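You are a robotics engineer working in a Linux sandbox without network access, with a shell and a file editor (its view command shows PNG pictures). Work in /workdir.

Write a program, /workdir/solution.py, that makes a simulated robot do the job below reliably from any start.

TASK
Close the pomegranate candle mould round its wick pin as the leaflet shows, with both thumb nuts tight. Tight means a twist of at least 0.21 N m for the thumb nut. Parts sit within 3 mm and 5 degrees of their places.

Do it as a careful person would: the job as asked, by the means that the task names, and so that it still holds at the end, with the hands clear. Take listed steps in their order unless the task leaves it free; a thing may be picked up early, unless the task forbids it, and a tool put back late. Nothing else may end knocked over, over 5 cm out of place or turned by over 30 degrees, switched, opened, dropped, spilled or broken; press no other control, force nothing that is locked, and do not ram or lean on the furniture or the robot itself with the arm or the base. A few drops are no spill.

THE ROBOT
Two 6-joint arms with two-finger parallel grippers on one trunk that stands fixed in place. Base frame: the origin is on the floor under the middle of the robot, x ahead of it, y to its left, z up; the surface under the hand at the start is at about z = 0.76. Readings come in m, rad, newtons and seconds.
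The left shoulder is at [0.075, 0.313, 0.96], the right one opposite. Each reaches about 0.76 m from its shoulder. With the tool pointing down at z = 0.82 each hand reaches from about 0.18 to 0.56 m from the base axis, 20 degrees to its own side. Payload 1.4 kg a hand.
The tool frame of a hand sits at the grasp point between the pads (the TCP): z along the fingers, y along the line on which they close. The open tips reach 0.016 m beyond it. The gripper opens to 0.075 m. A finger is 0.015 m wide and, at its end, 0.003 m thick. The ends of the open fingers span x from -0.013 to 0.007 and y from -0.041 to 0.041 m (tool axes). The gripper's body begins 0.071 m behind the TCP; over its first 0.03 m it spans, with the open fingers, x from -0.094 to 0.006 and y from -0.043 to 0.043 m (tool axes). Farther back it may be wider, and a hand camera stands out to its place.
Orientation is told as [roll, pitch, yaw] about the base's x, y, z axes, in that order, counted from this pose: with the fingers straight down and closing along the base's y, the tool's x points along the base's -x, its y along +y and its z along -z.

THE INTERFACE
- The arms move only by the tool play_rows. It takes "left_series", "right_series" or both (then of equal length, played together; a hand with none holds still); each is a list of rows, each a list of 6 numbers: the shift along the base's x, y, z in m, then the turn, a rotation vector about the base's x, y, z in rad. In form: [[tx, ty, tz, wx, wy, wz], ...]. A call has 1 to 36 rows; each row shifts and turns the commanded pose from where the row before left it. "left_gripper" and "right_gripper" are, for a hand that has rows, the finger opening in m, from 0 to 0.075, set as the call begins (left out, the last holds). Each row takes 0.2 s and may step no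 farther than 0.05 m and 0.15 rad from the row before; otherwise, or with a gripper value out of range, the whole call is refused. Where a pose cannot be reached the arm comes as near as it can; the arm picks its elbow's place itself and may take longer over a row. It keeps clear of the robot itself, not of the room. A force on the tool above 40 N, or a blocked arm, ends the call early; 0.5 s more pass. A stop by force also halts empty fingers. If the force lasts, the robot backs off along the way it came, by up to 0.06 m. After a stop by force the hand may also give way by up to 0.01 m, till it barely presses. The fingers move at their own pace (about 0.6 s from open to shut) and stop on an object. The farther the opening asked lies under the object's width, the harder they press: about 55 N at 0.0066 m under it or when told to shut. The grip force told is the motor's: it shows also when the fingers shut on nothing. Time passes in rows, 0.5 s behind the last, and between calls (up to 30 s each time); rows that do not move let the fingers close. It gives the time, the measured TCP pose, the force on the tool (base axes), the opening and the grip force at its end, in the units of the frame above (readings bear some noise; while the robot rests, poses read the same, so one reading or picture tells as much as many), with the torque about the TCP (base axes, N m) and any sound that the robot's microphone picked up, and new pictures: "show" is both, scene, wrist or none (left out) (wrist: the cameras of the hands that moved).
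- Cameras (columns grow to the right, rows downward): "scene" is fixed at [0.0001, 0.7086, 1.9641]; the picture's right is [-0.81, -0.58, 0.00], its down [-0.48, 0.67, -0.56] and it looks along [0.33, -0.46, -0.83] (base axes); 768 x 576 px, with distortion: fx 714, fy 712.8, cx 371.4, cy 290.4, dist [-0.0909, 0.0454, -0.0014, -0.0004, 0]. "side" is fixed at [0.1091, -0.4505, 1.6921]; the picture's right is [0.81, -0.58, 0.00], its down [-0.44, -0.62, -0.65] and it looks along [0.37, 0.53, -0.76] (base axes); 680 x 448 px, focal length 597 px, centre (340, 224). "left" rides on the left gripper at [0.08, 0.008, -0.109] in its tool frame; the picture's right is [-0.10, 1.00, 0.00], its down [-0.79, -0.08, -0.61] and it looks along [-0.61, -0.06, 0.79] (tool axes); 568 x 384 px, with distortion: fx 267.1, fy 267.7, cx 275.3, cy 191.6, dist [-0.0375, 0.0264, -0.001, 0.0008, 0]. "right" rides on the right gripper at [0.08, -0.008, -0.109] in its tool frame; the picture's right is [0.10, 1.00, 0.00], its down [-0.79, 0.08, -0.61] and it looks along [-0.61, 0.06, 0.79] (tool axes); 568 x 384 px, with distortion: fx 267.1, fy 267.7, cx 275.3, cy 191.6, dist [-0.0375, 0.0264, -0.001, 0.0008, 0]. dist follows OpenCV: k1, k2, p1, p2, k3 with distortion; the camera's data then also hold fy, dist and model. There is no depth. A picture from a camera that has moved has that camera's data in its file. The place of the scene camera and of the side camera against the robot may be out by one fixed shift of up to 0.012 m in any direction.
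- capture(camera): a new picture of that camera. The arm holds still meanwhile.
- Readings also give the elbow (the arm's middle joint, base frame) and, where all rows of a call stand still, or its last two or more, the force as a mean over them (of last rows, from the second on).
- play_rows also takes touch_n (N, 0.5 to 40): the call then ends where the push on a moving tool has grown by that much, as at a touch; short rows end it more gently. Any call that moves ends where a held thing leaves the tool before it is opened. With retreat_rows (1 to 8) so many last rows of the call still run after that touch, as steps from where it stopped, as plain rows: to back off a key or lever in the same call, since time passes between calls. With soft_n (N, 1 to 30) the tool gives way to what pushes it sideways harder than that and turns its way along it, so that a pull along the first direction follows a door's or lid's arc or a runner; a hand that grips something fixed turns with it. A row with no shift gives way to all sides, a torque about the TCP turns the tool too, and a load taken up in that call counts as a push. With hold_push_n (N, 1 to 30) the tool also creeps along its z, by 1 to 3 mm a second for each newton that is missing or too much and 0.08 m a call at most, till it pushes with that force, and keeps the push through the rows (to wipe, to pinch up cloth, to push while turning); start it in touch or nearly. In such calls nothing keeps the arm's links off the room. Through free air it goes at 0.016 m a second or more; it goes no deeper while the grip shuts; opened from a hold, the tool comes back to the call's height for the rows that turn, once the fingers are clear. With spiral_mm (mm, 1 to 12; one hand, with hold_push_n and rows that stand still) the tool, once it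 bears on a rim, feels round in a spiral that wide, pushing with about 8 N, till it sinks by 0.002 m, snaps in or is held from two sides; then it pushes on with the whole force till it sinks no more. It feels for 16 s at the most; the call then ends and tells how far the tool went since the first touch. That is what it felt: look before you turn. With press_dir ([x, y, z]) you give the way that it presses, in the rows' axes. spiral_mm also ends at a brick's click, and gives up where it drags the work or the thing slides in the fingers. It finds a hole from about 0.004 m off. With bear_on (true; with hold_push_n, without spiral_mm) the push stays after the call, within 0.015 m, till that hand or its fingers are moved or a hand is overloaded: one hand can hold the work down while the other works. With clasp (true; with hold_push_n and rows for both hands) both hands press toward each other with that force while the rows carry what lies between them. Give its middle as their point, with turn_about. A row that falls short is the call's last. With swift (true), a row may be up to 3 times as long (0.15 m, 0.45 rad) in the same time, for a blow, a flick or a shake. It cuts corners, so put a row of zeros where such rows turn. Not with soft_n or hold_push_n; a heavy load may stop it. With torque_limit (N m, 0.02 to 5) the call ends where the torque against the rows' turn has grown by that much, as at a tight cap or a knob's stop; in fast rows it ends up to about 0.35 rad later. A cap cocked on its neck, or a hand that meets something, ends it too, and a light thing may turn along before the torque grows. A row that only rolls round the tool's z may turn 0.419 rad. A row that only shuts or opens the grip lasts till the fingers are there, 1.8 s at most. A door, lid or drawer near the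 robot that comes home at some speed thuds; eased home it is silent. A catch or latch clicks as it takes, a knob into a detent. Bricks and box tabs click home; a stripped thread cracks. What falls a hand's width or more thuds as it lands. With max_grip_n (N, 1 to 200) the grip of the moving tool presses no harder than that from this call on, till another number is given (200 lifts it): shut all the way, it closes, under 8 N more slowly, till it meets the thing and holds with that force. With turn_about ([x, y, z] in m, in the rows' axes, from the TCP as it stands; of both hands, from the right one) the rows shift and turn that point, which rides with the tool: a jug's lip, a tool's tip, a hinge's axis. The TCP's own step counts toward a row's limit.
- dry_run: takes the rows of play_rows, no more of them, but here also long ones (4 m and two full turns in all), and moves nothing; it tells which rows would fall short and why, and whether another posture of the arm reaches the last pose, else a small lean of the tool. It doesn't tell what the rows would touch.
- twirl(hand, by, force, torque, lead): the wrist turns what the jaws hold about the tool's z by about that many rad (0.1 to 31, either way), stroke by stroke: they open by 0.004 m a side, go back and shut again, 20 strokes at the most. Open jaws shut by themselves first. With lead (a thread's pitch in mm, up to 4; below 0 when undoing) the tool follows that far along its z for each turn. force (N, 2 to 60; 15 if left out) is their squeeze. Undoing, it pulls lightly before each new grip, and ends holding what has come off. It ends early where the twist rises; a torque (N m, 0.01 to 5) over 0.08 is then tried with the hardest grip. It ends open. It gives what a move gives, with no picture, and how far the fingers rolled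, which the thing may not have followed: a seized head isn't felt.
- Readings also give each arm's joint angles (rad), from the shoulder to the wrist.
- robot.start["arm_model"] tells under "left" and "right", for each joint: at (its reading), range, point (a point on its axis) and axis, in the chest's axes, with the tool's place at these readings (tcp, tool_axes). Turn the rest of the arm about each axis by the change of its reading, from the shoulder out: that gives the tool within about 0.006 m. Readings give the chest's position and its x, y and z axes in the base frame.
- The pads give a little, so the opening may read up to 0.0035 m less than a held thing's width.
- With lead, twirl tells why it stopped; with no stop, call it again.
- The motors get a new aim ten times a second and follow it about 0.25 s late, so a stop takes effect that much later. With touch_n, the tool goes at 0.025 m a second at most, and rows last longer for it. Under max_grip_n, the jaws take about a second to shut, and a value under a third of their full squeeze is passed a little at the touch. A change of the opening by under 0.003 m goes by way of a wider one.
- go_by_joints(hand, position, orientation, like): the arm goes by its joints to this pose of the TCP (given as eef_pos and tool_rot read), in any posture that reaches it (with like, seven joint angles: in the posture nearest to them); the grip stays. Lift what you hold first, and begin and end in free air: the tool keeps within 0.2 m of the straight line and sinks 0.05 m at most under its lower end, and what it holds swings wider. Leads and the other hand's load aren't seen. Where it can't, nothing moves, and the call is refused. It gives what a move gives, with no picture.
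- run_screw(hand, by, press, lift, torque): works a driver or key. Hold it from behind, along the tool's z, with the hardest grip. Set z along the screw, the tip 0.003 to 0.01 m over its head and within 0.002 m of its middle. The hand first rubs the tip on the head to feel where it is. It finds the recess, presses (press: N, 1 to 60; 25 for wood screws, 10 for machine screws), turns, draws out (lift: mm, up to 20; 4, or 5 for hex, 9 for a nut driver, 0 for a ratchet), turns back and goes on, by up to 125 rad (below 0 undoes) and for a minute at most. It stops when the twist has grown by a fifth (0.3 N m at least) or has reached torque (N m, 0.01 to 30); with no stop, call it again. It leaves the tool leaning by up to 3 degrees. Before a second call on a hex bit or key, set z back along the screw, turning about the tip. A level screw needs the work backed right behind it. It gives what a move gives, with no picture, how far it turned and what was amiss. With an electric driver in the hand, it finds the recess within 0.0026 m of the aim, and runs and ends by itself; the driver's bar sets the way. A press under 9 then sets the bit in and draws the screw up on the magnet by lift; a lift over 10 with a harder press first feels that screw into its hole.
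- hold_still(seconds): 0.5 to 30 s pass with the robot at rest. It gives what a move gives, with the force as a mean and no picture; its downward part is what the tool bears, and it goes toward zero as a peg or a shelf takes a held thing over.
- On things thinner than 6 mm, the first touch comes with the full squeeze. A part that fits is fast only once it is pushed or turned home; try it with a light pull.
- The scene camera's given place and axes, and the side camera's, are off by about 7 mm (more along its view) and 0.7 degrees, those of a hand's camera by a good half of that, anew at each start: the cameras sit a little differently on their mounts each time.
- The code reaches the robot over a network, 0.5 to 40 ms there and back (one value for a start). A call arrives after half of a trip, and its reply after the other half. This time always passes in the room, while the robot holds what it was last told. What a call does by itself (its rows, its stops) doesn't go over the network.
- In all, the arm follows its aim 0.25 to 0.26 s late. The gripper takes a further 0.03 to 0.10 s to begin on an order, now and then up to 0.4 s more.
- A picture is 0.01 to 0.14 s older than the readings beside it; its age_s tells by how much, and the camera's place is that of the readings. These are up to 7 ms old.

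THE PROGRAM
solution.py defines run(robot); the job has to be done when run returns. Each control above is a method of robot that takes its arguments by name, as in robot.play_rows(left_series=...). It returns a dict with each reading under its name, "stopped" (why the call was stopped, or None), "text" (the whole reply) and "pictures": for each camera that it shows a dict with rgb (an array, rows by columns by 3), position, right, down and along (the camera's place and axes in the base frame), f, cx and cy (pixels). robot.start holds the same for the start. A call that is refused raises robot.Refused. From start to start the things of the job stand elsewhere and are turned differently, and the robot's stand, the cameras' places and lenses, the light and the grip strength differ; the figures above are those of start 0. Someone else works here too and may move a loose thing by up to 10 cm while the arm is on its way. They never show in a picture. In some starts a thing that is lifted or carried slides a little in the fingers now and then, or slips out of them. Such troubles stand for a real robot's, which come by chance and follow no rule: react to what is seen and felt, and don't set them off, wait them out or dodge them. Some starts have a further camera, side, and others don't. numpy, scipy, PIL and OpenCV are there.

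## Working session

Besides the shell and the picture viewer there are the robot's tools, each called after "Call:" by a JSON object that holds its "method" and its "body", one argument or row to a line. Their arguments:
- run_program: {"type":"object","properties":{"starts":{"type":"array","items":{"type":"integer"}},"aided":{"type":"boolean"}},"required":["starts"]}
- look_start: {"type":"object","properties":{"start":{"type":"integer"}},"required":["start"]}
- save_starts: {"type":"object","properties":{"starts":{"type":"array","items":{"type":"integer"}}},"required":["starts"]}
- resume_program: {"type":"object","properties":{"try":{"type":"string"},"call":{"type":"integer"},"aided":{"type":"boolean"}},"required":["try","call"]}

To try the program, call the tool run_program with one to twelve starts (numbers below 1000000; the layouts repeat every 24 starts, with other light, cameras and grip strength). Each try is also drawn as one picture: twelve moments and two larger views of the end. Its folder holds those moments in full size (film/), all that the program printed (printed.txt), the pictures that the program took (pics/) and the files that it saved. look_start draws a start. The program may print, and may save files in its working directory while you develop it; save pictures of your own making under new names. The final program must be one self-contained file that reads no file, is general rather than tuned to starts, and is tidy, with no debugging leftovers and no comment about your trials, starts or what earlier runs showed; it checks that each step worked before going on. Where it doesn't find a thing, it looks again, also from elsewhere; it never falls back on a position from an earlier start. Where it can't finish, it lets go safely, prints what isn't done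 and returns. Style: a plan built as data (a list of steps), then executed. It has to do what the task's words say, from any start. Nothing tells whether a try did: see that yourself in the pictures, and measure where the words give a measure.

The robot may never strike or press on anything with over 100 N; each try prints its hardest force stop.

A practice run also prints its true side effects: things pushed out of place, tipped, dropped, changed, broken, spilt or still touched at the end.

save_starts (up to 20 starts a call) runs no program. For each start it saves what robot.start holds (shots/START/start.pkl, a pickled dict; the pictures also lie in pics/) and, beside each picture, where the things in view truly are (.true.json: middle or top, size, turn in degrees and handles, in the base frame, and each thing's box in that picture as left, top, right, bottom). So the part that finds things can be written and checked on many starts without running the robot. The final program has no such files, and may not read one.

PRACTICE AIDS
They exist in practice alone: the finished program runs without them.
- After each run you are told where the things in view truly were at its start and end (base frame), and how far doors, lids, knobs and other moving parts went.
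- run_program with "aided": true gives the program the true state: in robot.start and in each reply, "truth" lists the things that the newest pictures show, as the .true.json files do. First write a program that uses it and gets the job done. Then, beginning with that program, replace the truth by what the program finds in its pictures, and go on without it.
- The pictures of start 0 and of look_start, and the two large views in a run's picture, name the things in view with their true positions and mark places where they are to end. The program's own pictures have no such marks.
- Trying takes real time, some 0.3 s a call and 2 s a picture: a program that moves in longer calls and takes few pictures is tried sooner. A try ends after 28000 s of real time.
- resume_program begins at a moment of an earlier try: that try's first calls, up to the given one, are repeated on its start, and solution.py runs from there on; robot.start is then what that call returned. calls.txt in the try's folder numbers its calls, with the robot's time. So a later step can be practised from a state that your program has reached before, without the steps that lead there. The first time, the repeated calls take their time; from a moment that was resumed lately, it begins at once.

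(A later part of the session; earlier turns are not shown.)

```bash
cd /workdir; cat src/60_scene.py
```

```text
# ---------------------------------------------------------------- finding the parts

WORK_AREA = np.array([(0.15, -0.6), (0.74, 0.6)])
MIDDLE_SPOTS = [(0.45, 0.0), (0.45, 0.14), (0.45, -0.14), (0.58, 0.0), (0.33, 0.0)]
SURVEY_SPOTS = [(0.53, 0.27), (0.56, -0.27), (0.63, -0.08), (0.63, -0.42), (0.63, 0.15), (0.63, 0.4), (0.4, -0.35), (0.4, 0.35),
                (0.45, -0.1), (0.45, 0.1), (0.3, -0.1), (0.3, 0.15)]
PLATE_VIEWS = [(0.22, 0, 0.15), (0.2, -0.9, 0.1), (0.2, 0.9, 0.1), (0.22, 0.4, 0.45), (0.18, -0.4, 0)]  # distance, swing, pitch
SIGHT = np.array([-0.4, 0, 0.917])  # from the camera to the middle of what the hand leaves free, in the tool's axes
PUSHED = spread((4, 4, 0), (0, 0, 3))
IN_HOLDER, PIN_DEPTH, PIN_PLAY = shift(z=4 * MM), 10 * MM, spread(0.4, (3, 3, 1))
PIN_LEANS = np.mgrid[-26:27, -26:27].reshape(2, -1).T * 0.25 * DEG
PATCH_AREAS = {"pink": 0.122 * 0.058, "yellow": 0.028 ** 2}


def in_work_area(point):
    return (WORK_AREA[0] < point[:2]).all() and (point[:2] < WORK_AREA[1]).all()


class Scene:
    """The arms and the parts, and the looking that keeps track of them."""

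    def __init__(self, robot):
        self.arms = self.left, self.right = Arm(robot, "left"), Arm(robot, "right")
        self.things = [Thing(shape) for shape in (PLATE, LOWER, UPPER, HOLDER, PIN, NUT, NUT)]
        self.plate, self.lower, self.upper, self.holder, self.pin, *self.nuts = self.things
        self.belief, self.searches = Belief(), Counter()
        for arm in self.arms:
            self.belief.reset(arm, ARM_SPREAD)

    def park(self, *arms):
        for arm in arms or self.arms:
            out_of_the_way = hand_pose((0.28, 0.42 * np.sign(arm.shoulder[1]), 1.0), 0, 0)
            if norm(arm.fingers()[:3, 3] - out_of_the_way[:3, 3]) > 0.05:
                arm.travel(out_of_the_way)

    def make_room_for(self, arm):
        self.park(*(other for other in self.arms if other is not arm))

    def arm_for(self, point):
        """The free arm on that side, or near the middle the one that is there already."""
        return min(self.arms, key=lambda arm: (bool(arm.load), norm(arm.shoulder - point) + 0.4 * norm(arm.fingers()[:3, 3] - point)))

    def aim_camera(self, arm, point, distance, swing=0.0, pitch=0.1):
        """Turns the hand's camera on the point, from as near to the swing and the pitch as the arm can."""
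        options, costs = [], []
        for share, more, farther in product((1, 0.6, 0.2), np.arange(-0.6, 0.8, 0.1), (0, 0.1)):
            T = hand_pose((0, 0, 0), arm.bearing(point) + swing * share, pitch + more)
            options.append(arm.raised(shift(*(point - apply(T, CAMERA_AT + (distance + farther) * SIGHT))) @ T))
            costs.append(max(3 * more, -12 * more) - 3 * share + 100 * farther)
        self.make_room_for(arm)
        arm.travel(options[np.argmin(arm.strain(np.array(options)) + costs)])

    def look(self, arm):
        view = arm.look()
        self.belief.forget_posture(arm)
        if arm.load:
            self.measure_load(arm, view)
        return view

    def measure_load(self, arm, view):
        """Sees how the load sits in the fingers, which let it slide along their pads but hardly across them."""
        lever = adjoint(arm.as_grasped)
        prior = lever.T @ stiffness((2, 0.5, 2), (0.7, 2, 0.7)) @ lever
        def fit_from(start):
            return view.fit(arm.load.shape, inv(arm.lens) @ start, prior, 8)
        def merit(fit):
            return (fit.match - 0.35) * fit.seen
        fit = fit_from(arm.as_grasped)
        if fit.match < max(arm.load_match - 0.15, GOOD_MATCH):
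            starts = [shift(x * MM, 0, z * MM) @ turn(y=y * DEG) @ arm.in_hand for x in (0, -4, 4) for z in (0, 4, 8, 12) for y in (0, -5, 5)]
            other = fit_from(arm.lens @ max(map(fit_from, starts), key=merit).pose)
            if other.match > max(fit.match + 0.1, 0.55) and merit(other) > merit(fit):
                fit, arm.as_grasped = other, arm.lens @ other.pose
        if fit.match > GOOD_MATCH:
            arm.in_hand, arm.load_match = arm.lens @ fit.pose, fit.match
        arm.load.place = arm.fingers() @ arm.in_hand

    def screened(self, thing):
        """The thing's shape, with the other things as what may hide it."""
        screens = []
        for other in self.things:
            if other.base is thing or other is not thing and other.pose is not None and thing.pose is not None:
                T = other.place if other.base is thing else inv(thing.pose) @ other.pose
                screens += [(T, ends) for ends in other.shape.boxes if norm(T[:3, 3]) < 0.2]
        return replace(thing.shape, screens=screens)

    def track(self, arm, view, thing):
        """Corrects the belief by this view of the thing, if it shows about where it is expected."""
        if thing.pose is None:
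            return False
        shape = self.screened(thing)
        T, _, cov = self.belief.expect(arm, thing)
        prior = inv(4 * cov + np.diag(spread(1, 0.7) ** 2))
        fits = [view.fit(shape, start, prior, 6) for start in (T, view.slide(shape, T)[1])]
        fits = [view.fit(shape, fit.pose, prior / 4, 2) for fit in fits if fit.match]
        for fit in sorted(fits, key=lambda fit: -fit.match * fit.seen ** 0.2):
            if thing.base is None and fit.match > SURE_MATCH and fit.seen > 0.25 and self.belief.surprise(arm, thing, fit) > 6:
                self.belief.loosen(thing, PUSHED)
            if fit.match > GOOD_MATCH and fit.seen > 0.1 and self.belief.surprise(arm, thing, fit) < 7:
                self.belief.correct(arm, thing, fit)
                return True
        return False

    def observe(self, arm, *things):
        """Takes a picture, and gives those of the things that it shows in their places."""
        view = self.look(arm)
        return [thing for thing in things if self.track(arm, view, thing)]

    def confirm(self, thing, needed=2):
        """Whether so many views from different sides show the thing in its place; if not, it counts as lost."""
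        point = thing.shape.middle(thing.pose)
        bases = self.mould() if thing.base else []
        arm, views = self.arm_for(point), 0
        for swing in (0.6, -0.6, 0, 1.1, -1.1):
            self.aim_camera(arm, point, 0.17, swing)
            views += thing in self.observe(arm, *(base for base in bases if base is not thing), thing)
            if views == needed:
                return True
        thing.lose(point)
        return False

    def pin_stands(self, base, place):
        """Whether views from four sides show the pin standing at this place on the base; they also tell how it leans."""
        point = apply(base.pose @ place, (0, 0, 0.06))
        arm, scores = self.arm_for(point), []
        for swing in (1.1, 0.4, -0.4, -1.1):
            self.aim_camera(arm, point, 0.17, swing)
            view = self.look(arm)
            if any([self.track(arm, view, part) for part in (self.mould() if base is self.plate else [base])]):
                scores.append(view.standing_pin(self.belief.expect(arm, base)[0] @ place, PIN_LEANS))
        if len(scores) < 3:
            base.lose(point)
            raise Setback(f"the {base.name} isn't where it was")
        score = np.mean(scores, 0)
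        x, y = PIN_LEANS[score.argmax()]
        self.belief.put(self.pin, place @ turn(x=-y, y=x), PIN_PLAY, base)
        if score.max() < PIN_SHOWS:
            self.pin.lose(point)
        return self.pin.place is not None

    def mould(self):
        """What shows of the mould: the plate, and the topmost half on it."""
        return [self.plate] + [half for half in (self.lower, self.upper) if half.base is self.plate][-1:]

    def adopt(self, arm, view, thing, fit):
        """Takes the fit for the thing's new place."""
        T = view.camera @ fit.pose
        if thing is self.plate:
            self.belief.put(thing, shift(z=TABLE - T[2, 3]) @ upright(T), spread((30, 30, 0.5), (0.05, 0.05, 10)))
        elif tilt(T) < 15 * DEG:
            self.belief.put(thing, upright(T), spread(20, (3, 3, 1 if thing.shape is NUT else 10)))
        else:
            self.belief.put(thing, T, spread(20, (10, 10, 1)))
        self.belief.correct(arm, thing, fit)

    def spot_plate(self, arm, view):
        """Looks for the plate all over the view: any red spot may be one of its wax drops."""
        places = [view.on_level(pixel, TABLE + PLATE_TOP * MM) for pixel in view.drops[view.free(view.drops)]]
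        guesses = [shift(*place) @ spin @ shift(*-drop) for place in places if in_work_area(place) and view.distance(place) < 0.42
                   for drop in PLATE.drops[[0, -1]] for spin in spins(60)]
        fit = view.search(self.screened(self.plate), guesses, 12)
        if fit.match < SURE_MATCH or fit.seen < 0.5:
            return False
        if self.plate.pose is not None and self.belief.surprise(arm, self.plate, fit) < 10:
            self.belief.correct(arm, self.plate, fit)
        else:
            self.adopt(arm, view, self.plate, fit)
        return True

    def find_plate(self, arm):
        for swing in (0, 0.6, -0.6):
            for spot in MIDDLE_SPOTS:
                self.aim_camera(arm, np.r_[spot, TABLE], 0.26, swing)
                if self.spot_plate(arm, self.look(arm)):
                    return
        raise Setback("the clamp plate is nowhere to be seen")

    def measure_hand(self, arm):
        """Finds the fingers in the hand's camera, if need be before another background."""
        for spot in SURVEY_SPOTS:
            if arm.find_fingers():
                return
            self.aim_camera(arm, np.r_[spot[0] - 0.1, abs(spot[1]) * np.sign(arm.shoulder[1]), TABLE], 0.3)
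        raise Setback(f"the {arm.side} camera doesn't show the fingers clearly")

    def calibrate(self, arm):
        """Learns the arm's errors from views of the plate, which lies level on the table."""
        self.find_plate(arm)
        views = 0
        for distance, swing, pitch in PLATE_VIEWS:
            self.aim_camera(arm, apply(self.plate.pose, (0, 0, 0.03)), distance, swing * np.sign(arm.shoulder[1]), pitch)
            view = self.look(arm)
            views += self.spot_plate(arm, view) if not views else self.track(arm, view, self.plate) or self.spot_plate(arm, view)
        if views < 4:
            raise Setback(f"the {arm.side} camera doesn't show the plate clearly")

    def strange_patches(self, view, colour):
        """Patches of the colour in the work area that no known thing accounts for."""
        known = [apply(inv(view.camera) @ thing.pose, thing.shape.hull) for thing in self.things
                 if thing.pose is not None and thing.shape.colour == colour]
        view.known = view.outline([hull for hull in known if hull[:, 2].min() > 0.02], 5)
        return [place for place in view.patches(colour, PATCH_AREAS[colour]) if in_work_area(place)]

    def beside_plate(self, place):
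        return norm(place - self.plate.pose[:3, 3]) < 0.14

    def recognise(self, view, place, colour):
        """For each shape of that colour and each way that it may lie: its best fit to the patch, on the table or on the mould."""
        sight = view.camera[:3, 3] - place
        levels = (5, 25, 50, 82) if self.beside_plate(place) else (5,)
        spots = [shift(*place + sight * (level - 5) * MM / sight[2] - (0, 0, 13 * MM)) for level in levels]
        return {(shape, lie): view.search(shape, [spot @ rest for spot in spots for rest in shape.rests(lie, int(0.5 / shape.hull[:, 0].max() / 2))])
                for shape in (LOWER, UPPER, HOLDER, NUT) if shape.colour == colour for lie in shape.lies}

    def inspect(self, place, colour):
        """Close looks at a patch, till it is plain what it is; where that is a missing thing, it is found."""
        arm, votes = self.arm_for(place), Counter()
        for swing, enough in ((0, 0.72), (0.7, 0.62), (-0.7, 0.5)):
            self.aim_camera(arm, place, 0.2 if colour == "pink" else 0.17, swing)
            view = self.look(arm)
            if self.beside_plate(place):
                for part in self.mould():
                    self.track(arm, view, part)
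            near = [other for other in self.strange_patches(view, colour) if norm(other - place) < 0.07]
            if not near:
                return
            fits = self.recognise(view, min(near, key=lambda other: norm(other - place)), colour)
            votes.update({kind: fit.match for kind, fit in fits.items()})
            kind = max(votes, key=votes.get)
            if fits[kind].match > enough:
                for thing in [thing for thing in self.things if thing.shape is kind[0] and thing.place is None][:1]:
                    self.adopt(arm, view, thing, fits[kind])
                return

    def survey(self, thing, distance):
        """Views of the table with the arms that took them, beginning where the thing last was; each survey looks from another side."""
        swing = (0, 0.7, -0.7)[self.searches[thing] % 3]
        self.searches[thing] += 1
        last = thing.last_at
        for spot in SURVEY_SPOTS if last is None else [last[:2]] + sorted(SURVEY_SPOTS, key=lambda spot: norm(spot - last[:2])):
            point = np.r_[spot, TABLE]
            arm = self.arm_for(point)
            self.aim_camera(arm, point, distance, swing)
            yield arm, self.look(arm)

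    def find_by_colour(self, thing):
        """Looks for the thing, and on the way finds the other missing things that it sees."""
        inspected = []
        for _, view in self.survey(thing, 0.3):
            for colour in PATCH_AREAS:
                missing = [other for other in self.things if other.shape.colour == colour and other.place is None]
                places = [place for place in self.strange_patches(view, colour) if view.distance(place) < 0.42] if missing else []
                matches = [max(fit.match for fit in self.recognise(view, place, colour).values()) for place in places]
                for match, place in sorted(zip(matches, places), key=lambda item: -item[0]):
                    fresh = all(norm(place - other) > 0.02 for other in inspected)
                    if fresh and match > GOOD_MATCH and any(other.place is None for other in missing):
                        inspected.append(place)
                        self.inspect(place, colour)
            if thing.place is not None:
                return

    def pin_lies(self, T):
        """Whether close views from three sides show the pin lying at about this pose; they also tell its place."""
        pin, point, views = self.pin, PIN.middle(T), 0
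        arm = self.arm_for(point)
        for tried, swing in enumerate((0, 0.8, -0.8, 0.4, -0.4)):
            self.aim_camera(arm, point, 0.21, swing, 0)
            view = self.look(arm)
            rods = [way for rod in view.lying_pins(point) for way in (rod, rod @ PIN.twins[36])
                    if norm(PIN.middle(way) - point) < 0.02 and way[:3, 2] @ T[:3, 2] > np.cos(15 * DEG)]
            if rods:
                if not views:
                    self.belief.put(pin, rods[0], spread(8, (5, 5, 0.1)))
                self.belief.correct(arm, pin, view.fit(PIN, inv(view.camera) @ rods[0], stiffness(3, (2, 2, 0.1)), 3))
                views += 1
            if views == 3 or tried - views == 2:
                break
        if views < 3:
            pin.lose(pin.last_at)
        return views == 3

    def rods(self, view):
        """What may be the pin, lying on the table or on the lower half; the plate's own edges don't count."""
        def on_plate(rod, reach):
            return (abs(apply(inv(self.plate.pose) @ rod, PIN.hull)[:, :2]) < reach).all()
        place = view.on_level(view.size * (0.5, 0.3), TABLE + 7 * MM)
        rods = [rod for rod in view.lying_pins(place) if not on_plate(rod, (0.095, 0.065))]
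        if self.lower.base is self.plate and self.beside_plate(place):
            rods += [rod for rod in view.lying_pins(apply(self.lower.pose, (0, 0, (LOWER_TOP + 1.5) * MM))) if on_plate(rod, (0.1, 0.07))]
        return [rod for rod in rods if in_work_area(PIN.middle(rod))]

    def find_pin(self):
        """The pin stands in its holder at first; once lost, it may stand there or in the mould, or lie somewhere."""
        pin, last, tried = self.pin, self.pin.last_at, []
        if last is None:
            self.belief.put(pin, IN_HOLDER, PIN_PLAY, self.holder)
            return
        for base, place in [(self.holder, IN_HOLDER)] + [(self.plate, self.pin_seat())] * (self.lower.base is self.plate):
            if norm((base.pose @ place)[:2, 3] - last[:2]) < 0.12 and self.pin_stands(base, place):
                return
            pin.lose(last)
        for _, view in self.survey(pin, 0.22):
            for rod in self.rods(view):
                if all(norm(PIN.middle(rod) - other) > 0.02 for other in tried):
                    tried.append(PIN.middle(rod))
                    if self.pin_lies(rod):
                        return

    def pin_seat(self):
        return self.lower.place @ shift(z=CAVITY_FLOOR * MM - PIN_DEPTH)

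    def find(self, *things):
        """Looks for those of the things, and of what they stand on, whose place isn't known."""
        for thing in things:
            if thing.base:
                self.find(thing.base)
            elif thing.place is None and thing is self.plate:
                self.find_plate(self.arm_for(thing.last_at))
            elif thing.place is None and thing is self.pin:
                self.find(self.plate, self.holder)
                self.find_pin()
            elif thing.place is None:
                self.find(self.plate)
                self.find_by_colour(thing)
            if thing.pose is None:
                raise Setback(f"the {thing.name} is nowhere to be seen")
```

```bash
cd /workdir; cat src/70_handling.py
```

```text
# ---------------------------------------------------------------- handling the parts

REST_SPOTS = [(0.27, -0.06), (0.28, -0.2)]  # bare table between the robot and the work
BODY_FRONT, BODY_TOP = 0.18, 0.87  # of the robot's own base, with room to spare
LIFT = ((0, 0), (0.06, 0))  # moves that must be possible from a place: a rise and a turn each
REGRASP, MOST_RESTS, MOST_USES = 3.0, 3, 2
# Ways to come at a thing: the hand's slant, the spare opening and a cost. A slanted hand reaches farther, but only serves to fetch a thing nearer.
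WAYS_IN = [(0, 17, 0), (0, 9, 1)] + [(side * slant, 17, 2 * REGRASP + 10 * slant) for slant in (0.12, 0.24, 0.32, 0.38, 0.43) for side in (1, -1)]
SEEK = np.array([(0, 0), (2, 0), (-2, 0), (0, 2), (0, -2), (3.5, 0), (-3.5, 0), (2, 2), (-2, 2), (2, -2), (-2, -2)]) * MM


def slanted(grasp, slant):
    """The grasp with one finger ahead of the other, its tips still to both sides of the thing."""
    return grasp @ shift(z=12 * MM) @ turn(x=slant) @ shift(z=-12 * MM)


class Handler(Scene):
    """Chooses grasps, picks things up and sets them down."""

    def __init__(self, robot):
        super().__init__(robot)
        self.failed_picks = []

    def crowding(self, thing, hands, opening, floor):
        """What it costs that the hand comes near the floor or other things; infinite where it would run into them."""
        points, sizes = hand_body(opening)
        aheads, heights = (hands[:, axis, :3] @ points.T + hands[:, axis, 3:] - sizes for axis in (0, 2))
        low = (np.where(sizes > 0, TABLE + 7 * MM, floor[:, None] + 1 * MM) - heights).max(1)
        gaps = np.where(low < 3 * MM, np.maximum(aheads - BODY_FRONT, heights - BODY_TOP).min(1).clip(0), 0.0)
        for other in self.things:
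            if other is not thing and other.pose is not None:
                local = inv(other.pose) @ hands
                near = (norm(local[:, :3, 3], axis=1) < 0.27) & (gaps > 1 * MM)
                body = points @ local[near, :3, :3].swapaxes(1, 2) + local[near, None, :3, 3]
                for ends in other.shape.boxes:
                    gaps[near] = np.minimum(gaps[near], (norm(body - np.clip(body, *ends), axis=2) - sizes).min(1))
        return np.where(gaps > 1 * MM, 3 * np.exp(-gaps / (3 * MM)) + np.maximum(low, 0) / MM, np.inf)

    def costs(self, thing, places, grasps, moves, spare=12 * MM, slack=0.0):
        """For each arm, place and grasp: how awkward it is to hold the thing there and make the moves."""
        hands = places[:, None] @ grasps
        floor = np.broadcast_to((places[:, 2, :3] @ thing.shape.hull.T + places[:, 2, 3:]).min(1)[:, None] - slack, hands.shape[:2])
        down, cost = hands[..., 2, 2] < -0.4, np.full((2, *hands.shape[:2]), np.inf)
        cost[:, down] = 2 * (1 + hands[down, 2, 2]) + self.crowding(thing, hands[down], thing.shape.width + spare, floor[down])
        for arm, table in zip(self.arms, cost):
            for rise, spin in moves:
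                place, grasp = np.nonzero(np.isfinite(table))
                if len(place):
                    table[place, grasp] += arm.strain(shift(z=rise) @ places[place] @ turn(z=spin) @ grasps[grasp]) / len(moves)
        return cost

    def least_costs(self, thing, place, moves):
        """For each arm and grasp: the cost with the thing at the place, or turned so that it comes to the same."""
        return self.costs(thing, place @ thing.shape.twins, thing.shape.grasps, moves).min(1)

    def load_costs(self, arm, places, moves):
        """The costs of the places for the load as the arm holds it."""
        return self.costs(arm.load, places, inv(arm.in_hand)[None], moves, slack=4 * MM)[self.arms.index(arm), :, 0]

    def rests(self, thing):
        """Poses on the table in which the thing can be put aside."""
        others = [other.pose[:2, 3] for other in self.things if other is not thing and other.pose is not None]
        spot = max(REST_SPOTS, key=lambda spot: min([0.15] + [norm(spot - other) for other in others]))
        return shift(*spot, TABLE) @ np.vstack([thing.shape.rests(lie, 30) for lie in thing.shape.lies + thing.shape.tips])

    def detours(self, thing, direct):
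        """What it costs to go on from each rest, and what each arm and grasp cost when rests may be used."""
        table = np.array([self.least_costs(thing, rest, LIFT) for rest in self.rests(thing)])
        to_go = direct
        for _ in range(MOST_RESTS):
            onward = (table + to_go).min((1, 2)) + REGRASP
            to_go = np.minimum(direct, (table + onward[:, None, None]).min(0))
        return onward, to_go

    def choose_grasp(self, thing, direct):
        """The arm, the grasp, the slant and the opening that begin the easiest way to the goal."""
        shape, places = thing.shape, thing.pose @ thing.shape.twins
        picks = np.array([self.costs(thing, places, slanted(shape.grasps, slant), LIFT, spare * MM) + cost for slant, spare, cost in WAYS_IN])
        picks += 20 * norm(shape.grasps[:, :2, 3], axis=1)
        hands = places[:, None] @ shape.grasps
        for failed in self.failed_picks:
            gaps = gap_between(failed, hands)
            picks += 2 * REGRASP * np.exp(-(norm(gaps[..., :3], axis=2) / 0.03) ** 2 - (norm(gaps[..., 3:], axis=2) / 0.5) ** 2)
        total = picks + direct[:, None]
        if total.min() > picks.min() + REGRASP + 1:
            total = picks + self.detours(thing, direct)[1][:, None]
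        if np.isinf(total.min()):
            thing.lose(thing.pose[:3, 3])
            raise Setback(f"no grasp brings the {thing.name} to its place")
        way, arm, twin, grasp = np.unravel_index(total.argmin(), total.shape)
        slant, spare, _ = WAYS_IN[way]
        return self.arms[arm], shape.twins[twin] @ shape.grasps[grasp], slant, shape.width + spare * MM

    def close_in(self, arm, hand, watched, opening, heights):
        """Brings the open hand down in stages, with a look before each; hand gives its pose so high over the goal."""
        self.make_room_for(arm)
        self.belief.loosen(watched[0], spread(2, (0, 0, 1)) if watched[0] is self.plate else spread(2, 1))
        arm.travel(hand(heights[0]), opening=opening)
        misses = 0
        for height in heights[1:]:
            misses = 0 if self.observe(arm, *watched) else misses + 1
            if misses > (height < 0.01 and len(watched) > 1):
                watched[0].lose(hand(0)[:3, 3])
                raise Setback(f"the {watched[0].name} isn't where it was")
            if not arm.lower(hand(height), trim=True, pace=0.008):
                raise Setback("the hand met something on its way down")

    def pick(self, thing, arm, grasp, slant, opening):
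        """Closes in on the thing, grips it and lifts it."""
        def hand(height):
            return shift(z=height) @ thing.pose @ slanted(grasp, slant)
        self.failed_picks.append(hand(0))
        self.close_in(arm, hand, [thing.base, thing] if thing.base else [thing], opening, (0.065, 0.04, 0.02, 0.007))
        flat = thing is self.pin and thing.base is None
        arm.line(hand(-0.005 if flat else 0), trim=True, pace=0.004)
        arm.grip(0)
        if not arm.holds(thing.shape):
            thing.lose(thing.pose[:3, 3])
            raise Setback(f"the fingers missed the {thing.name}")
        self.failed_picks.pop()
        x, _, z = (0, 0, 0) if flat else (inv(arm.fingers()) @ hand(0))[:3, 3]
        arm.load, arm.load_match, arm.uses, start = thing, SURE_MATCH, MOST_USES if slant else 0, hand(0)
        arm.in_hand = arm.as_grasped = shift(x, 0, z) @ inv(grasp)
        arm.droop = 0.01 + 0.12 * abs(slant)
        thing.base, thing.place = None, arm.fingers() @ arm.in_hand
        arm.line(shift(z=0.025) @ start, pace=0.005)
        arm.rise(pace=0.012)
        self.look(arm)

    def release(self, arm, place=None, doubt=None):
        """Eases off, opens the fingers and draws them up. The load is now at that place on the plate, or else to be looked for."""
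        arm.follow([arm.joints])
        thing, arm.load = arm.load, None
        if place is None:
            thing.lose(arm.fingers()[:3, 3])
        else:
            self.belief.put(thing, place, doubt, self.plate)
        arm.grip(thing.shape.width + 12 * MM)
        arm.rise(pace=0.012)

    def put_aside(self, arm, onward=0.0):
        """Sets the load down on the table, in the rest that is easiest now and from there on; if none suits, just as it hangs."""
        thing = arm.load
        places = self.rests(thing)[:, None] @ thing.shape.twins
        costs = self.load_costs(arm, places.reshape(-1, 4, 4), LIFT).reshape(places.shape[:2]) + np.minimum(onward, 100).reshape(-1, 1)
        hand = places[np.unravel_index(costs.argmin(), costs.shape)] @ inv(arm.in_hand)
        if np.isinf(costs.min()):
            hand = hand_pose(hand[:3, 3], arm.bearing(hand[:3, 3]), 0.1)
            lowest = np.vstack([apply(arm.in_hand, thing.shape.hull), FINGER])
            hand = shift(z=TABLE - apply(hand, lowest)[:, 2].min()) @ hand
        self.make_room_for(arm)
        arm.travel(shift(z=0.04) @ hand)
        for height in np.arange(0.024, -0.012, -0.005):
            if not arm.lower(shift(z=height) @ hand, pace=0.005):
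                break
        self.release(arm)

    def holder_of(self, thing):
        return next((arm for arm in self.arms if arm.load is thing), None)

    def lies_at(self, thing, seat, height):
        """Whether the thing, looked for if need be, is already at the seat or up to so high over it; it then counts as part of the mould."""
        self.find(self.plate, thing)
        if thing.base is self.holder or self.holder_of(thing):
            return False
        place = inv(self.plate.pose) @ thing.pose
        gaps = np.array([step_between(seat @ twin, place) for twin in thing.shape.twins])
        there = (abs(gaps - (0, 0, height / 2, 0, 0, 0)) < spread((8, 8, 4 + height / 2 / MM), 8)).all(1).any()
        if there and thing.base is None:
            self.belief.put(thing, place, spread(2, 2), self.plate)
        return there

    def fetch(self, thing, seat, moves):
        """Ends with the thing in a hand that can bring it to the seat on the plate; gives that arm and the seat as it suits it."""
        for _ in range(2 * MOST_RESTS):
            self.find(self.plate, thing)
            goal = self.plate.pose @ seat
            direct = self.least_costs(thing, goal, moves)
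            if not self.holder_of(thing):
                self.pick(thing, *self.choose_grasp(thing, direct))
            arm = self.holder_of(thing)
            costs = self.load_costs(arm, goal @ thing.shape.twins, moves)
            arm.uses += 1
            if np.isfinite(costs.min()) and arm.uses <= MOST_USES:
                return arm, seat @ thing.shape.twins[costs.argmin()]
            self.put_aside(arm, self.detours(thing, direct)[0])
        raise Setback(f"no grasp brings the {thing.name} to its place")

    def holding_at(self, arm, seat, height, aside=(0, 0)):
        """The hand's pose that has its load so high over the seat."""
        return shift(*aside, height) @ self.plate.pose @ seat @ inv(arm.in_hand)

    def height_over(self, arm, seat):
        return arm.fingers()[2, 3] - self.holding_at(arm, seat, 0)[2, 3]

    def hover(self, arm, seat, entry):
        """Brings the load over the seat, with a look at the mould past it on the way."""
        self.make_room_for(arm)
        over = arm.raised(self.holding_at(arm, seat, 0))
        for beside in sorted((over @ shift(y=side) for side in (0.06, -0.06)), key=arm.strain):
            arm.travel(arm.fingers(np.clip(arm.solve(beside)[0], *arm.limits)))
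            if self.observe(arm, *self.mould()):
                break
        else:
            self.plate.lose(self.plate.pose[:3, 3])
            raise Setback("the mould isn't where it was")
        arm.travel(self.holding_at(arm, seat, entry + 0.035))
        arm.line(self.holding_at(arm, seat, entry + 0.018), trim=True, pace=0.006)

    def touch_down(self, arm, seat, entry, aside, depth):
        """A last look, then down on the seat's entry, and on so much deeper if nothing is in the way."""
        self.observe(arm, *self.mould())
        aside = rot((0, 0, heading(arm.fingers()[:3, 1]) - np.pi / 2))[:2, :2] @ aside
        for height in (0.009, 0.003):
            arm.line(self.holding_at(arm, seat, entry + height, aside), trim=True, pace=0.003)
        arm.line(self.holding_at(arm, seat, entry - depth, aside), pace=0.002)
        return aside

    def insert(self, arm, seat, entry):
        """Finds the way into the seat, which begins so high over it, and lowers the load all the way."""
        self.hover(arm, seat, entry)
        for offset in SEEK:
            self.touch_down(arm, seat, entry, offset, 0.009)
            if self.height_over(arm, seat) < entry - 0.004:
                for depth in (0.002, 0.005, 0.009):
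                    arm.line(self.holding_at(arm, seat, -depth), pace=0.006)
                    if self.height_over(arm, seat) < max(depth / 2, 0.0015):
                        return
            arm.line(self.holding_at(arm, seat, entry + 0.022), pace=0.008)
        raise Setback(f"the {arm.load.name} doesn't go into its place")

    def get_clear(self):
        """Lifts the hands above the parts; one without a load opens first."""
        for arm in self.arms:
            if arm.lacks(arm.fingers()) > 0.01:
                if not arm.load:
                    arm.grip(arm.opening + 12 * MM)
                arm.rise(pace=0.012)

    def withdraw(self):
        for arm in self.arms:
            try:
                if arm.load:
                    self.put_aside(arm)
            finally:
                if arm.load:
                    self.release(arm)
        self.park()
```

```bash
cd /workdir; cat src/80_job.py; cat devfoot.py xdrop.py
```

```text
# ---------------------------------------------------------------- the job

Step = namedtuple("Step", "what action details", defaults=[()])
TRIES = 6
LOWER_SEAT, UPPER_SEAT = shift(z=PLATE_TOP * MM), shift(z=(PLATE_TOP + LOWER_TOP) * MM)
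NUT_SEATS = [shift(x * MM, 0, (PLATE_TOP + LOWER_TOP + UPPER_TOP) * MM) for x in (STUD_X, -STUD_X)]
MOST_OFF, MOST_TILT = np.array([5, 5, 3.5]) * MM, 4.0 * DEG  # as the cameras tell them; a part that is on its studs has no such play
ON_STUDS, LET_GO = spread(0.5, (0.3, 0.3, 0.7)), spread((0.5, 0.5, 2.5), 1.5)
SNUG, ENOUGH, TIGHT = 0.2, 0.3, 0.38  # N m; the task asks for 0.21
LEAD, FIRST_TURN = 1.25 * MM, 1.2
MOST_LEAN, PAST_UPRIGHT, PAD_GAP = 3.7 * DEG, 1.2 * DEG, 6.5 * MM
PIN_TOP_GRASPS = grasps([(0, 0, 78)], LEANS, 8, [yaw + side for side in (0, np.pi) for yaw in (0, 0.3, -0.3)]) @ shift(x=2 * MM)


def entry_over(seat):
    """How high over its seat a part meets the studs."""
    return STUD_TOP * MM - seat[2, 3]


class Job(Handler):
    """The leaflet's steps. Each checks its own result, and raises a setback if that isn't right."""

    def check(self, thing, seat):
        """Two views have to show the thing at its seat."""
        if not self.confirm(thing):
            raise Setback(f"the {thing.name} isn't where it was put")
        if (abs(thing.place[:3, 3] - seat[:3, 3]) > MOST_OFF).any() or tilt(thing.place) > MOST_TILT:
            raise Setback(f"the {thing.name} isn't all the way in its place")
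        self.belief.put(thing, seat, ON_STUDS, self.plate)

    def seat_half(self, half, seat):
        entry = entry_over(seat)
        if not self.lies_at(half, seat, 0):
            arm, turned = self.fetch(half, seat, ((0, 0), (entry + 0.03, 0)))
            self.insert(arm, turned, entry)
            self.release(arm, turned, LET_GO)
        self.check(half, seat)

    def set_pin(self):
        seat = self.pin_seat()
        if not self.lies_at(self.pin, seat, 0):
            arm, turned = self.fetch(self.pin, seat, ((0, 0), (PIN_DEPTH + 0.04, 0)))
            self.insert(arm, turned, PIN_DEPTH)
            self.release(arm, seat, PIN_PLAY)
        self.right_pin()

    def right_pin(self):
        """The pin is loose in its hole. While it leans too far, a pad eases it a little past upright, against the hole's other side."""
        def hand(height, stage=0):
            return shift(z=height) @ self.plate.pose @ stages[stage] @ PIN_TOP_GRASPS[grasp]
        self.find(self.plate)
        beyond, back = 3 * MM, None
        for _ in range(6):
            if not self.pin_stands(self.plate, self.pin_seat()):
                raise Setback("the wick pin isn't in the mould")
            if tilt(self.pin.place) < MOST_LEAN:
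                return
            lean = self.pin.place[:2, 2]
            if back is not None:
                beyond = np.clip(beyond + 0.04 * (PAST_UPRIGHT - lean @ back), 1 * MM, 6 * MM)
            back = -unit(lean)
            along = shift(*self.pin_seat()[:3, 3]) @ turn(z=heading(lean) - np.pi / 2)
            stages = np.array([along @ shift(y=y) for y in (norm(lean) * 0.075, -beyond - PAD_GAP, -beyond)])
            costs = self.costs(self.pin, self.plate.pose @ stages, PIN_TOP_GRASPS, LIFT, 2 * PAD_GAP).sum(1)
            costs += 8 * abs(PIN_TOP_GRASPS[:, 0, 1])
            index, grasp = np.unravel_index(costs.argmin(), costs.shape)
            arm = self.arms[index]
            self.close_in(arm, hand, self.mould(), PIN.width + 2 * PAD_GAP, (0.045, 0.025, 0.007))
            arm.line(hand(0), trim=True, pace=0.004)
            arm.line(hand(0, 1), trim=True, pace=0.001)
            arm.line(hand(0, 2), pace=0.003)
            arm.rise(pace=0.012)
        raise Setback("the wick pin keeps leaning")

    def nut_for(self, seat):
        """The nut that is on this stud, or else a loose one, the one in hand first."""
        def rank(nut):
            studs = [stud for stud in NUT_SEATS if self.lies_at(nut, stud, entry_over(stud))]
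            return (0 if studs[0] is seat else 3) if studs else 1 if self.holder_of(nut) else 2
        return min(self.nuts, key=rank)

    def start_nut(self, seat):
        """Sets a nut on the stud and starts its thread. A nut that may have caught is never lifted: the mould would come along."""
        nut, entry = self.nut_for(seat), entry_over(seat)
        if self.lies_at(nut, seat, entry):
            return
        arm, seat = self.fetch(nut, seat, ((entry, 0), (entry + 0.03, 0), (entry, -FIRST_TURN / 2), (entry, -FIRST_TURN)))
        self.hover(arm, seat, entry)
        for offset in SEEK:
            aside, caught = self.touch_down(arm, seat, entry, offset, 0.005), True
            try:
                caught = self.catches_thread(arm, seat, aside)
            finally:
                if caught and arm.load:
                    self.release(arm, shift(z=entry) @ seat, LET_GO)
            if caught:
                return
            arm.line(self.holding_at(arm, seat, entry + 0.02), pace=0.005)
        raise Setback("the thumb nut doesn't catch its thread")

    def catches_thread(self, arm, seat, aside):
        """Turns the nut on its stud, pressing lightly; if it doesn't hold then, turns it back."""
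        turned, entry = [seat @ turn(z=-angle) for angle in np.linspace(0, FIRST_TURN, 9)], entry_over(seat)
        arm.line(*(self.holding_at(arm, step, entry - 0.005, aside) for step in turned), torque_limit=SNUG)
        if self.resists_pull(arm):
            return True
        arm.line(*(self.holding_at(arm, step, entry + 0.003, aside) for step in turned[::-1]))
        return False

    @staticmethod
    def resists_pull(arm):
        """Eases off the push, then pulls a little: a nut that has caught its thread holds the hand back."""
        pressed, heights, held = arm.fingers(arm.aim), [], False
        for rise in (0.008, 0.012, 0.016):
            arm.line(shift(z=rise) @ pressed, pace=0.002)
            arm.play([STILL] * 3)
            heights.append(arm.fingers()[2, 3])
            held = heights[-1] - heights[0] < 0.6 * (rise - 0.008)
            if held:
                break
        arm.line(shift(z=0.005) @ pressed, pace=0.003)
        return held

    def choose_stroke(self, nut, seat):
        """The arm that can turn the nut farthest in one go, and its poses on the plate during that stroke."""
        costs = self.costs(nut, self.plate.pose @ seat @ NUT.twins, NUT.grasps, ((0, 0), (0.04, 0)))
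        costs[costs > CRAMPED / 2] = np.inf
        for length in (15, 13, 11, 9, 7, 5):
            total = sum(np.roll(costs, back, 1) for back in range(length))
            if np.isfinite(total.min()):
                arm, first, grasp = np.unravel_index(total.argmin(), total.shape)
                return self.arms[arm], seat @ NUT.twins[first - np.arange(length)] @ NUT.grasps[grasp]
        raise Setback("neither hand can turn the thumb nut")

    def tighten(self, seat):
        """Runs the nut down stroke by stroke till it is snug, and then gives it the full twist."""
        def hands(over):
            return shift(z=height + over) @ self.plate.pose @ stroke
        self.start_nut(seat)
        nut = self.nut_for(seat)
        arm, stroke = self.choose_stroke(nut, seat)
        angle = norm(step_between(stroke[0], stroke[1])[3:]) * (len(stroke) - 1)
        height, opening = max(nut.place[2, 3] - seat[2, 3], 0), NUT.width + 10 * MM
        self.close_in(arm, lambda over: hands(over)[0], [*self.mould(), nut], opening, (0.04, 0.02, 0.008))
        snug, tight = height < 1.5 * MM, False
        for _ in range(int(8 * 2 * np.pi / angle)):
            arm.line(hands(0)[0], trim=True)
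            if snug:
                snug, tight = False, self.twist(arm, nut, hands(0))
            else:
                self.grip_nut(arm, nut)
                snug = not arm.line(*hands(0)[1:], torque_limit=SNUG, swing=0.14)
                height = max(height - LEAD * angle / (2 * np.pi), 0)
            arm.grip(opening)
            if tight:
                break
            here = np.argmin([norm(gap_between(arm.fingers(), hand)[3:]) for hand in hands(0)])
            arm.line(*hands(0)[here::-1], swing=0.14)
        arm.rise(pace=0.012)
        self.belief.put(nut, seat, spread((0.5, 0.5, 4), 1.5), self.plate)
        self.check(nut, seat)
        if not tight:
            raise Setback("the thumb nut doesn't get tight")

    @staticmethod
    def grip_nut(arm, nut):
        arm.grip(0)
        if not arm.holds(NUT):
            nut.lose(arm.fingers()[:3, 3])
            raise Setback("the fingers missed the thumb nut")

    def twist(self, arm, nut, hands):
        """Turns in short steps, and tells whether the torque, beyond what the empty hand shows, became enough."""
        arm.line(hands[1])
        free, most = arm.felt("torque"), 0.0
        self.grip_nut(arm, nut)
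        for step in [nudged(a, share * step_between(a, b)) for a, b in zip(hands[1:5], hands[2:]) for share in (1 / 3, 2 / 3, 1)]:
            arm.line(step)
            most = max(most, arm.felt("torque") - free)
            if most > TIGHT:
                break
        return most > ENOUGH


def make_plan(job):
    first, second = zip(NUT_SEATS)
    return [
        Step("measure the left hand", job.measure_hand, (job.left,)),
        Step("measure the right hand", job.measure_hand, (job.right,)),
        Step("get the left arm's bearings", job.calibrate, (job.left,)),
        Step("get the right arm's bearings", job.calibrate, (job.right,)),
        Step("find the parts", job.find, (job.lower, job.pin, job.upper, *job.nuts)),
        Step("put the lower half over the studs", job.seat_half, (job.lower, LOWER_SEAT)),
        Step("stand the wick pin in the lower half", job.set_pin),
        Step("close the mould with the upper half", job.seat_half, (job.upper, UPPER_SEAT)),
        Step("start the first thumb nut", job.start_nut, first),
        Step("start the second thumb nut", job.start_nut, second),
        Step("tighten the first thumb nut", job.tighten, first),
        Step("tighten the second thumb nut", job.tighten, second),
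        Step("make sure that the first thumb nut is still tight", job.tighten, first),
        Step("leave the wick pin upright", job.right_pin),
    ]


def carry_out(job, step):
    for _ in range(TRIES):
        try:
            job.get_clear()
            step.action(*step.details)
            return True
        except Setback as why:
            print(f"To {step.what}: {why}.")
    return False


def run(robot):
    job = Job(robot)
    plan = make_plan(job)
    while plan and carry_out(job, plan[0]):
        plan.pop(0)
    carry_out(job, Step("take the hands away", job.withdraw))
    print("Not done: " + "; ".join(step.what for step in plan) + "." if plan else "The mould is closed and both thumb nuts are tight.")


# ---- dev instrumentation
import pickle, time, traceback, sys, builtins
np.set_printoptions(precision=1, suppress=True, linewidth=200)
U6 = spread(1, 1)
LOG = open('log.txt', 'w'); N = [0, 0]; T0 = time.time(); ROB = [None]; ITEMS = []; TRUTH = [[]]; TT = [0, 0]
def log(*a): builtins.print(f'[{N[0]}]', *a, file=LOG, flush=True)
def print(*a): builtins.print(*a); log('##', *a)
class Counted:
    def __init__(s, r): s.r = r; s.start = r.start; s.Refused = r.Refused; s.last = r.start
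    def __reduce__(s): return (int, ())
    def __getattr__(s, k):
        f = getattr(s.r, k)
        def g(**a):
            N[0] += 1; t = time.time(); r = f(**a); s.last = r; TRUTH[0] = r.get('truth') or (TRUTH[0] if not r.get('pictures') else []); TT[1 if r.get('pictures') else 0] += time.time() - t; N[1] += bool(r.get('pictures'))
            if r.get('stopped'): log('   STOP', r['stopped'][:140])
            for l in r.get('text', '').split('\n'):
                if any(w in l.lower() for w in ('sound', 'heard', 'short', 'thud', 'crack', 'click')): log('   TEXT', l[:200])
            return r
        return g
def overlay(v, items, s=2):
    im = cv2.resize(v.rgb, None, fx=s, fy=s, interpolation=cv2.INTER_CUBIC)
    for sh, T in items:
        P, u, n = v.lay(sh, T)
        for q in u[v.shown(sh, T, P)]: cv2.circle(im, tuple(((q + .5) * s).astype(int)), 1, (0, 255, 0), -1)
    return im[::-1, ::-1]
LASTV = [None]
def flush_view():
    if LASTV[0]:
        v, n = LASTV[0]; cv2.imwrite(f'o{n:03d}.jpg', overlay(v, ITEMS)[..., ::-1], [1, 80])
    ITEMS.clear()
def wrap(cls, name, before=None, after=None):
    f = getattr(cls, name); static = isinstance(next(c.__dict__[name] for c in cls.__mro__ if name in c.__dict__), staticmethod)
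    def g(*a, **k):
        x = before(*a, **k) if before else None
        r = f(*a, **k)
        if after: after(r, x, *a, **k)
        return r
    setattr(cls, name, staticmethod(g) if static else g)
TN = {'clamp plate': 'mould clamp plate', 'pin holder': 'wick pin'}
def terr(thing):
    tr = [t for t in TRUTH[0] if t['name'] == TN.get(thing.name, thing.name)]
    if not tr or thing.pose is None: return ''
    c = apply(thing.pose, (0, 0, {PLATE: .0425, HOLDER: .0465}.get(thing.shape, thing.shape.hull[:, 2].max() / 2)))
    t = min(tr, key=lambda t: norm(c - t['centre']))
    return f"err{(c - t['centre']) / MM} tilt {tilt(thing.pose) / DEG:.1f}/{t.get('tilt')}"
def a_look(v, x, arm):
    flush_view(); LASTV[0] = (v, N[0]); log(' look', arm.side[0], arm.fingers()[:3, 3] / MM)
    if SAVE: pickle.dump(dict(p=ROB[0].last['pictures'][arm.side], cam=v.camera, hidden=v.hidden, truth=TRUTH[0]), open(f'v{N[0]:03d}.pkl', 'wb'))
SAVE = True
wrap(Arm, 'look', after=a_look)
wrap(Arm, 'find_fingers', after=lambda r, x, arm: log('  fingers', r))
CORR = [None]
def b_corr(b, arm, thing, fit):
    ITEMS.append((JOB[0].screened(thing), fit.pose)); CORR[0] = 1
    return step_between(b.expect(arm, thing)[0], fit.pose) / U6, b.surprise(arm, thing, fit)
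wrap(Belief, 'correct', b_corr, lambda r, x, b, arm, thing, fit: log('   ', thing.name[:9], 'm%.2f s%.2f' % (fit.match, fit.seen), x[0], 'sur%.1f' % x[1], terr(thing)))
def a_track(r, x, s, arm, view, thing):
    if not r and thing.pose is not None:
        sh = s.screened(thing); T = s.belief.expect(arm, thing)[0]; f = view.fit(sh, T, stiffness(3, 3), 6)
        log('    MISS', thing.name[:9], 'm%.2f s%.2f' % (f.match, f.seen), 'sur%.1f' % s.belief.surprise(arm, thing, f) if f.match else '')
wrap(Scene, 'track', after=a_track)
def a_load(r, x, s, arm, view):
    ITEMS.append((arm.load.shape, inv(arm.lens) @ arm.in_hand))
    log('    held m%.2f' % view.fit(arm.load.shape, inv(arm.lens) @ arm.in_hand, stiffness(.3, .3), 2).match, gap_between(arm.as_grasped, arm.in_hand) / U6, 'w%.1f' % (arm.opening / MM), terr(arm.load))
wrap(Scene, 'measure_load', after=a_load)
wrap(Scene, 'recognise', lambda *a: time.time(), lambda r, x, s, v, p, c: log('    rec', c, p[:2] / MM, ' '.join('%s%d:%.2f' % (k[0].name[:3], k[1][0], f.match) for k, f in r.items()), '%.1fs' % (time.time() - x)))
wrap(Scene, 'spot_plate', after=lambda r, x, *a: log('    spot_plate', r))
def state(arm):
    r = arm.reply; h = arm.side
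    return f"lag{gap_between(arm.fingers(arm.aim), arm.fingers()) / U6} F{np.array(r[h + '_wrist_force'])} Tz{r[h + '_torque'][2]:.2f} w{arm.opening / MM:.1f} e{arm.joints[2] / DEG:.0f}"
wrap(Arm, 'line', after=lambda r, x, arm, *t, **k: log('  line', 'z%.1f' % (arm.fingers()[2, 3] / MM), 'T' if k.get('trim') else '', state(arm)))
wrap(Arm, 'felt', after=lambda r, x, arm, w: log('  felt', w, '%.3f' % r, 'z%.1f' % (arm.fingers()[2, 3] / MM)))
wrap(Handler, 'choose_grasp', lambda *a: time.time(), lambda r, x, s, th, d: log(' grasp', th.name, r[0].side, 'lean%.0f' % (180 - tilt(r[1]) / DEG), r[1][:3, 3] / MM, r[2:], '%.1fs' % (time.time() - x)))
wrap(Handler, 'put_aside', lambda s, arm, *a: print('   put aside', arm.load.name))
wrap(Handler, 'touch_down', after=lambda r, x, s, arm, seat, entry, aside, d: log(' touch', aside / MM, (inv(s.plate.pose @ seat) @ arm.fingers() @ arm.in_hand)[:3, 3] / MM, 'entry %.0f' % (entry / MM)))
wrap(Job, 'choose_stroke', after=lambda r, x, s, n, seat: log(' stroke', r[0].side, len(r[1]), 'lean%.0f' % (180 - tilt(r[1][0]) / DEG)))
wrap(Scene, 'confirm', after=lambda r, x, s, th, *a: log(' confirm', th.name, r, (th.place[:3, 3] / MM, 'tilt%.1f' % (tilt(th.place) / DEG)) if th.place is not None else None))
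def a_stands(r, x, s, base, place):
    tr = {t['name']: t for t in TRUTH[0]}
    log(' stands', r, s.pin.pose[:2, 2] / DEG if r else '', terr(s.pin), (np.array(tr['wick pin']['centre']) - tr['lower mould half']['centre'])[:2] / MM if 'wick pin' in tr and 'lower mould half' in tr else '', 'scores', ' '.join('%.2f' % sc[np.mean(SC, 0).argmax()] for sc in SC)); SC.clear()
SC = []
wrap(Scene, 'pin_lies', after=lambda r, x, s, T: log(' lies', r, PIN.middle(T) / MM, terr(s.pin)))
wrap(View, 'standing_pin', after=lambda r, *a: SC.append(r))
wrap(Scene, 'pin_stands', after=a_stands)
wrap(Arm, 'grip', after=lambda r, x, arm, o: o == 0 and log('  grip w%.1f' % (arm.opening / MM)))
wrap(Job, 'resists_pull', after=lambda r, x, arm: log(' resists', r))
wrap(Job, 'twist', after=lambda r, x, *a: log(' twist', r))
JOB = [None]
wrap(Scene, '__init__', after=lambda r, x, s, robot: JOB.__setitem__(0, s))
_carry = carry_out
def carry_out(job, step):
    log('== STEP', step.what, '%.0fs' % (time.time() - T0))
    pickle.dump((job.arms, job.things, job.belief), open(f's{N[0]:03d}.pkl', 'wb')) if False else None
    return _carry(job, step)
_run = run
def run(robot):
    ROB[0] = Counted(robot); TRUTH[0] = robot.start.get('truth') or []; log('wall', time.strftime('%H:%M:%S'))
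    try: _run(ROB[0])
    except Exception: print(traceback.format_exc()[-1500:])
    flush_view(); print(time.strftime('%H:%M:%S'), 'calls', N[0], 'pics', N[1], 'real %.0fs (moves %.0f, pics %.0f)' % (time.time() - T0, *TT))

# ---- dev: let go of one part on the way, to practise finding it again
DROP = dict(name='wick pin', until='stand the wick pin', calls=(2, 3, 3, 3, 4))
_play = Arm.play; _D = dict(n=0, done=False, rng=None)
def play(self, rows, opening=None, **k):
    if _D['rng'] is None:
        _D['rng'] = np.random.default_rng(int(self.robot.start['pictures']['left']['rgb'].sum()) + DROP.get('seed', 0)); _D['k'] = _D['rng'].choice(DROP['calls'])
    if self.load and self.load.name == DROP['name'] and not _D['done'] and len(rows) > 4:
        _D['n'] += 1
        if _D['n'] == _D['k']:
            _D['done'] = True; n = _D['rng'].integers(2, len(rows) - 2); log('   DROP call', _D['k'], 'row', n, 'of', len(rows))
            _play(self, rows[:n], opening, **k)
            self.read(self.robot.play_rows(**{self.side + '_series': [list(rows[n]), [0] * 6, [0] * 6], self.side + '_gripper': min(self.opening + .012, .075)}))
            self.read(self.robot.play_rows(**{self.side + '_series': [[0] * 6], self.side + '_gripper': 0}))
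            self.aim = self.joints
            return _play(self, [STILL])
    return _play(self, rows, opening, **k)
Arm.play = play
_mp = make_plan
def make_plan(job):
    p = _mp(job); return p[:1 + [i for i, s in enumerate(p) if s.what.startswith(DROP['until'])][0]]
```

```bash
cd /workdir; ls runs | tail -15; cat runs/031_start98/printed.txt; grep -n "MISS clamp\|##" runs/031_start98/log.txt | head -60; grep -c "MISS clamp" runs/031_*/log.txt; grep "##" runs/031_*/log.txt | grep -v calls | grep -v closed
```

```text
030_start7
030_start8
030_start9
031_start100
031_start102
031_start103
031_start105
031_start106
031_start107
031_start109
031_start112
031_start119
031_start96
031_start97
031_start98
To close the mould with the upper half: the mould isn't where it was.
   put aside thumb nut
To start the second thumb nut: the thumb nut slipped out of the fingers.
   put aside thumb nut
To start the second thumb nut: the mould isn't where it was.
To start the second thumb nut: the mould isn't where it was.
To start the second thumb nut: the thumb nut slipped out of the fingers.
To tighten the second thumb nut: the fingers missed the thumb nut.
The mould is closed and both thumb nuts are tight.
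20:39:51 calls 941 pics 143 real 2214s (moves 1984, pics 120)
194:[216]     MISS clamp pla m0.00 s0.00 
198:[219]     MISS clamp pla m0.00 s0.00 
200:[219] ## To close the mould with the upper half: the mould isn't where it was.
206:[228]     MISS clamp pla m0.00 s0.00 
211:[234]     MISS clamp pla m0.00 s0.00 
275:[303] ##    put aside thumb nut
278:[305] ## To start the second thumb nut: the thumb nut slipped out of the fingers.
302:[333] ##    put aside thumb nut
337:[377]     MISS clamp pla m0.00 s0.00 
341:[380]     MISS clamp pla m0.00 s0.00 
343:[380] ## To start the second thumb nut: the mould isn't where it was.
349:[388]     MISS clamp pla m0.00 s0.00 
353:[391]     MISS clamp pla m0.00 s0.00 
355:[391] ## To start the second thumb nut: the mould isn't where it was.
358:[393] ## To start the second thumb nut: the thumb nut slipped out of the fingers.
626:[689] ## To tighten the second thumb nut: the fingers missed the thumb nut.
850:[941] ## The mould is closed and both thumb nuts are tight.
851:[941] ## 20:39:51 calls 941 pics 143 real 2214s (moves 1984, pics 120)
runs/031_start100/log.txt:0
runs/031_start102/log.txt:1
runs/031_start103/log.txt:0
runs/031_start105/log.txt:0
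runs/031_start106/log.txt:1
runs/031_start107/log.txt:0
runs/031_start109/log.txt:1
runs/031_start112/log.txt:0
runs/031_start119/log.txt:0
runs/031_start96/log.txt:0
runs/031_start97/log.txt:0
runs/031_start98/log.txt:8
runs/031_start100/log.txt:[84] ##    put aside lower mould half
runs/031_start100/log.txt:[202] ##    put aside upper mould half
runs/031_start100/log.txt:[224] ## To close the mould with the upper half: the upper mould half isn't where it was.
runs/031_start100/log.txt:[288] ## To start the first thumb nut: the thumb nut slipped out of the fingers.
runs/031_start102/log.txt:[180] ##    put aside upper mould half
runs/031_start102/log.txt:[205] ## To close the mould with the upper half: the upper mould half isn't where it was.
runs/031_start102/log.txt:[230] ##    put aside upper mould half
runs/031_start102/log.txt:[306] ##    put aside thumb nut
runs/031_start105/log.txt:[211] ## To start the first thumb nut: the thumb nut isn't where it was.
runs/031_start107/log.txt:[321] ##    put aside thumb nut
runs/031_start109/log.txt:[120] ## To put the lower half over the studs: the lower mould half slipped out of the fingers.
runs/031_start109/log.txt:[231] ##    put aside upper mould half
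runs/031_start109/log.txt:[338] ## To start the second thumb nut: the thumb nut isn't where it was.
runs/031_start119/log.txt:[200] ##    put aside upper mould half
runs/031_start119/log.txt:[316] ##    put aside thumb nut
runs/031_start97/log.txt:[172] ##    put aside upper mould half
runs/031_start98/log.txt:[219] ## To close the mould with the upper half: the mould isn't where it was.
runs/031_start98/log.txt:[303] ##    put aside thumb nut
runs/031_start98/log.txt:[305] ## To start the second thumb nut: the thumb nut slipped out of the fingers.
runs/031_start98/log.txt:[333] ##    put aside thumb nut
runs/031_start98/log.txt:[380] ## To start the second thumb nut: the mould isn't where it was.
runs/031_start98/log.txt:[391] ## To start the second thumb nut: the mould isn't where it was.
runs/031_start98/log.txt:[393] ## To start the second thumb nut: the thumb nut slipped out of the fingers.
runs/031_start98/log.txt:[689] ## To tighten the second thumb nut: the fingers missed the thumb nut.
```

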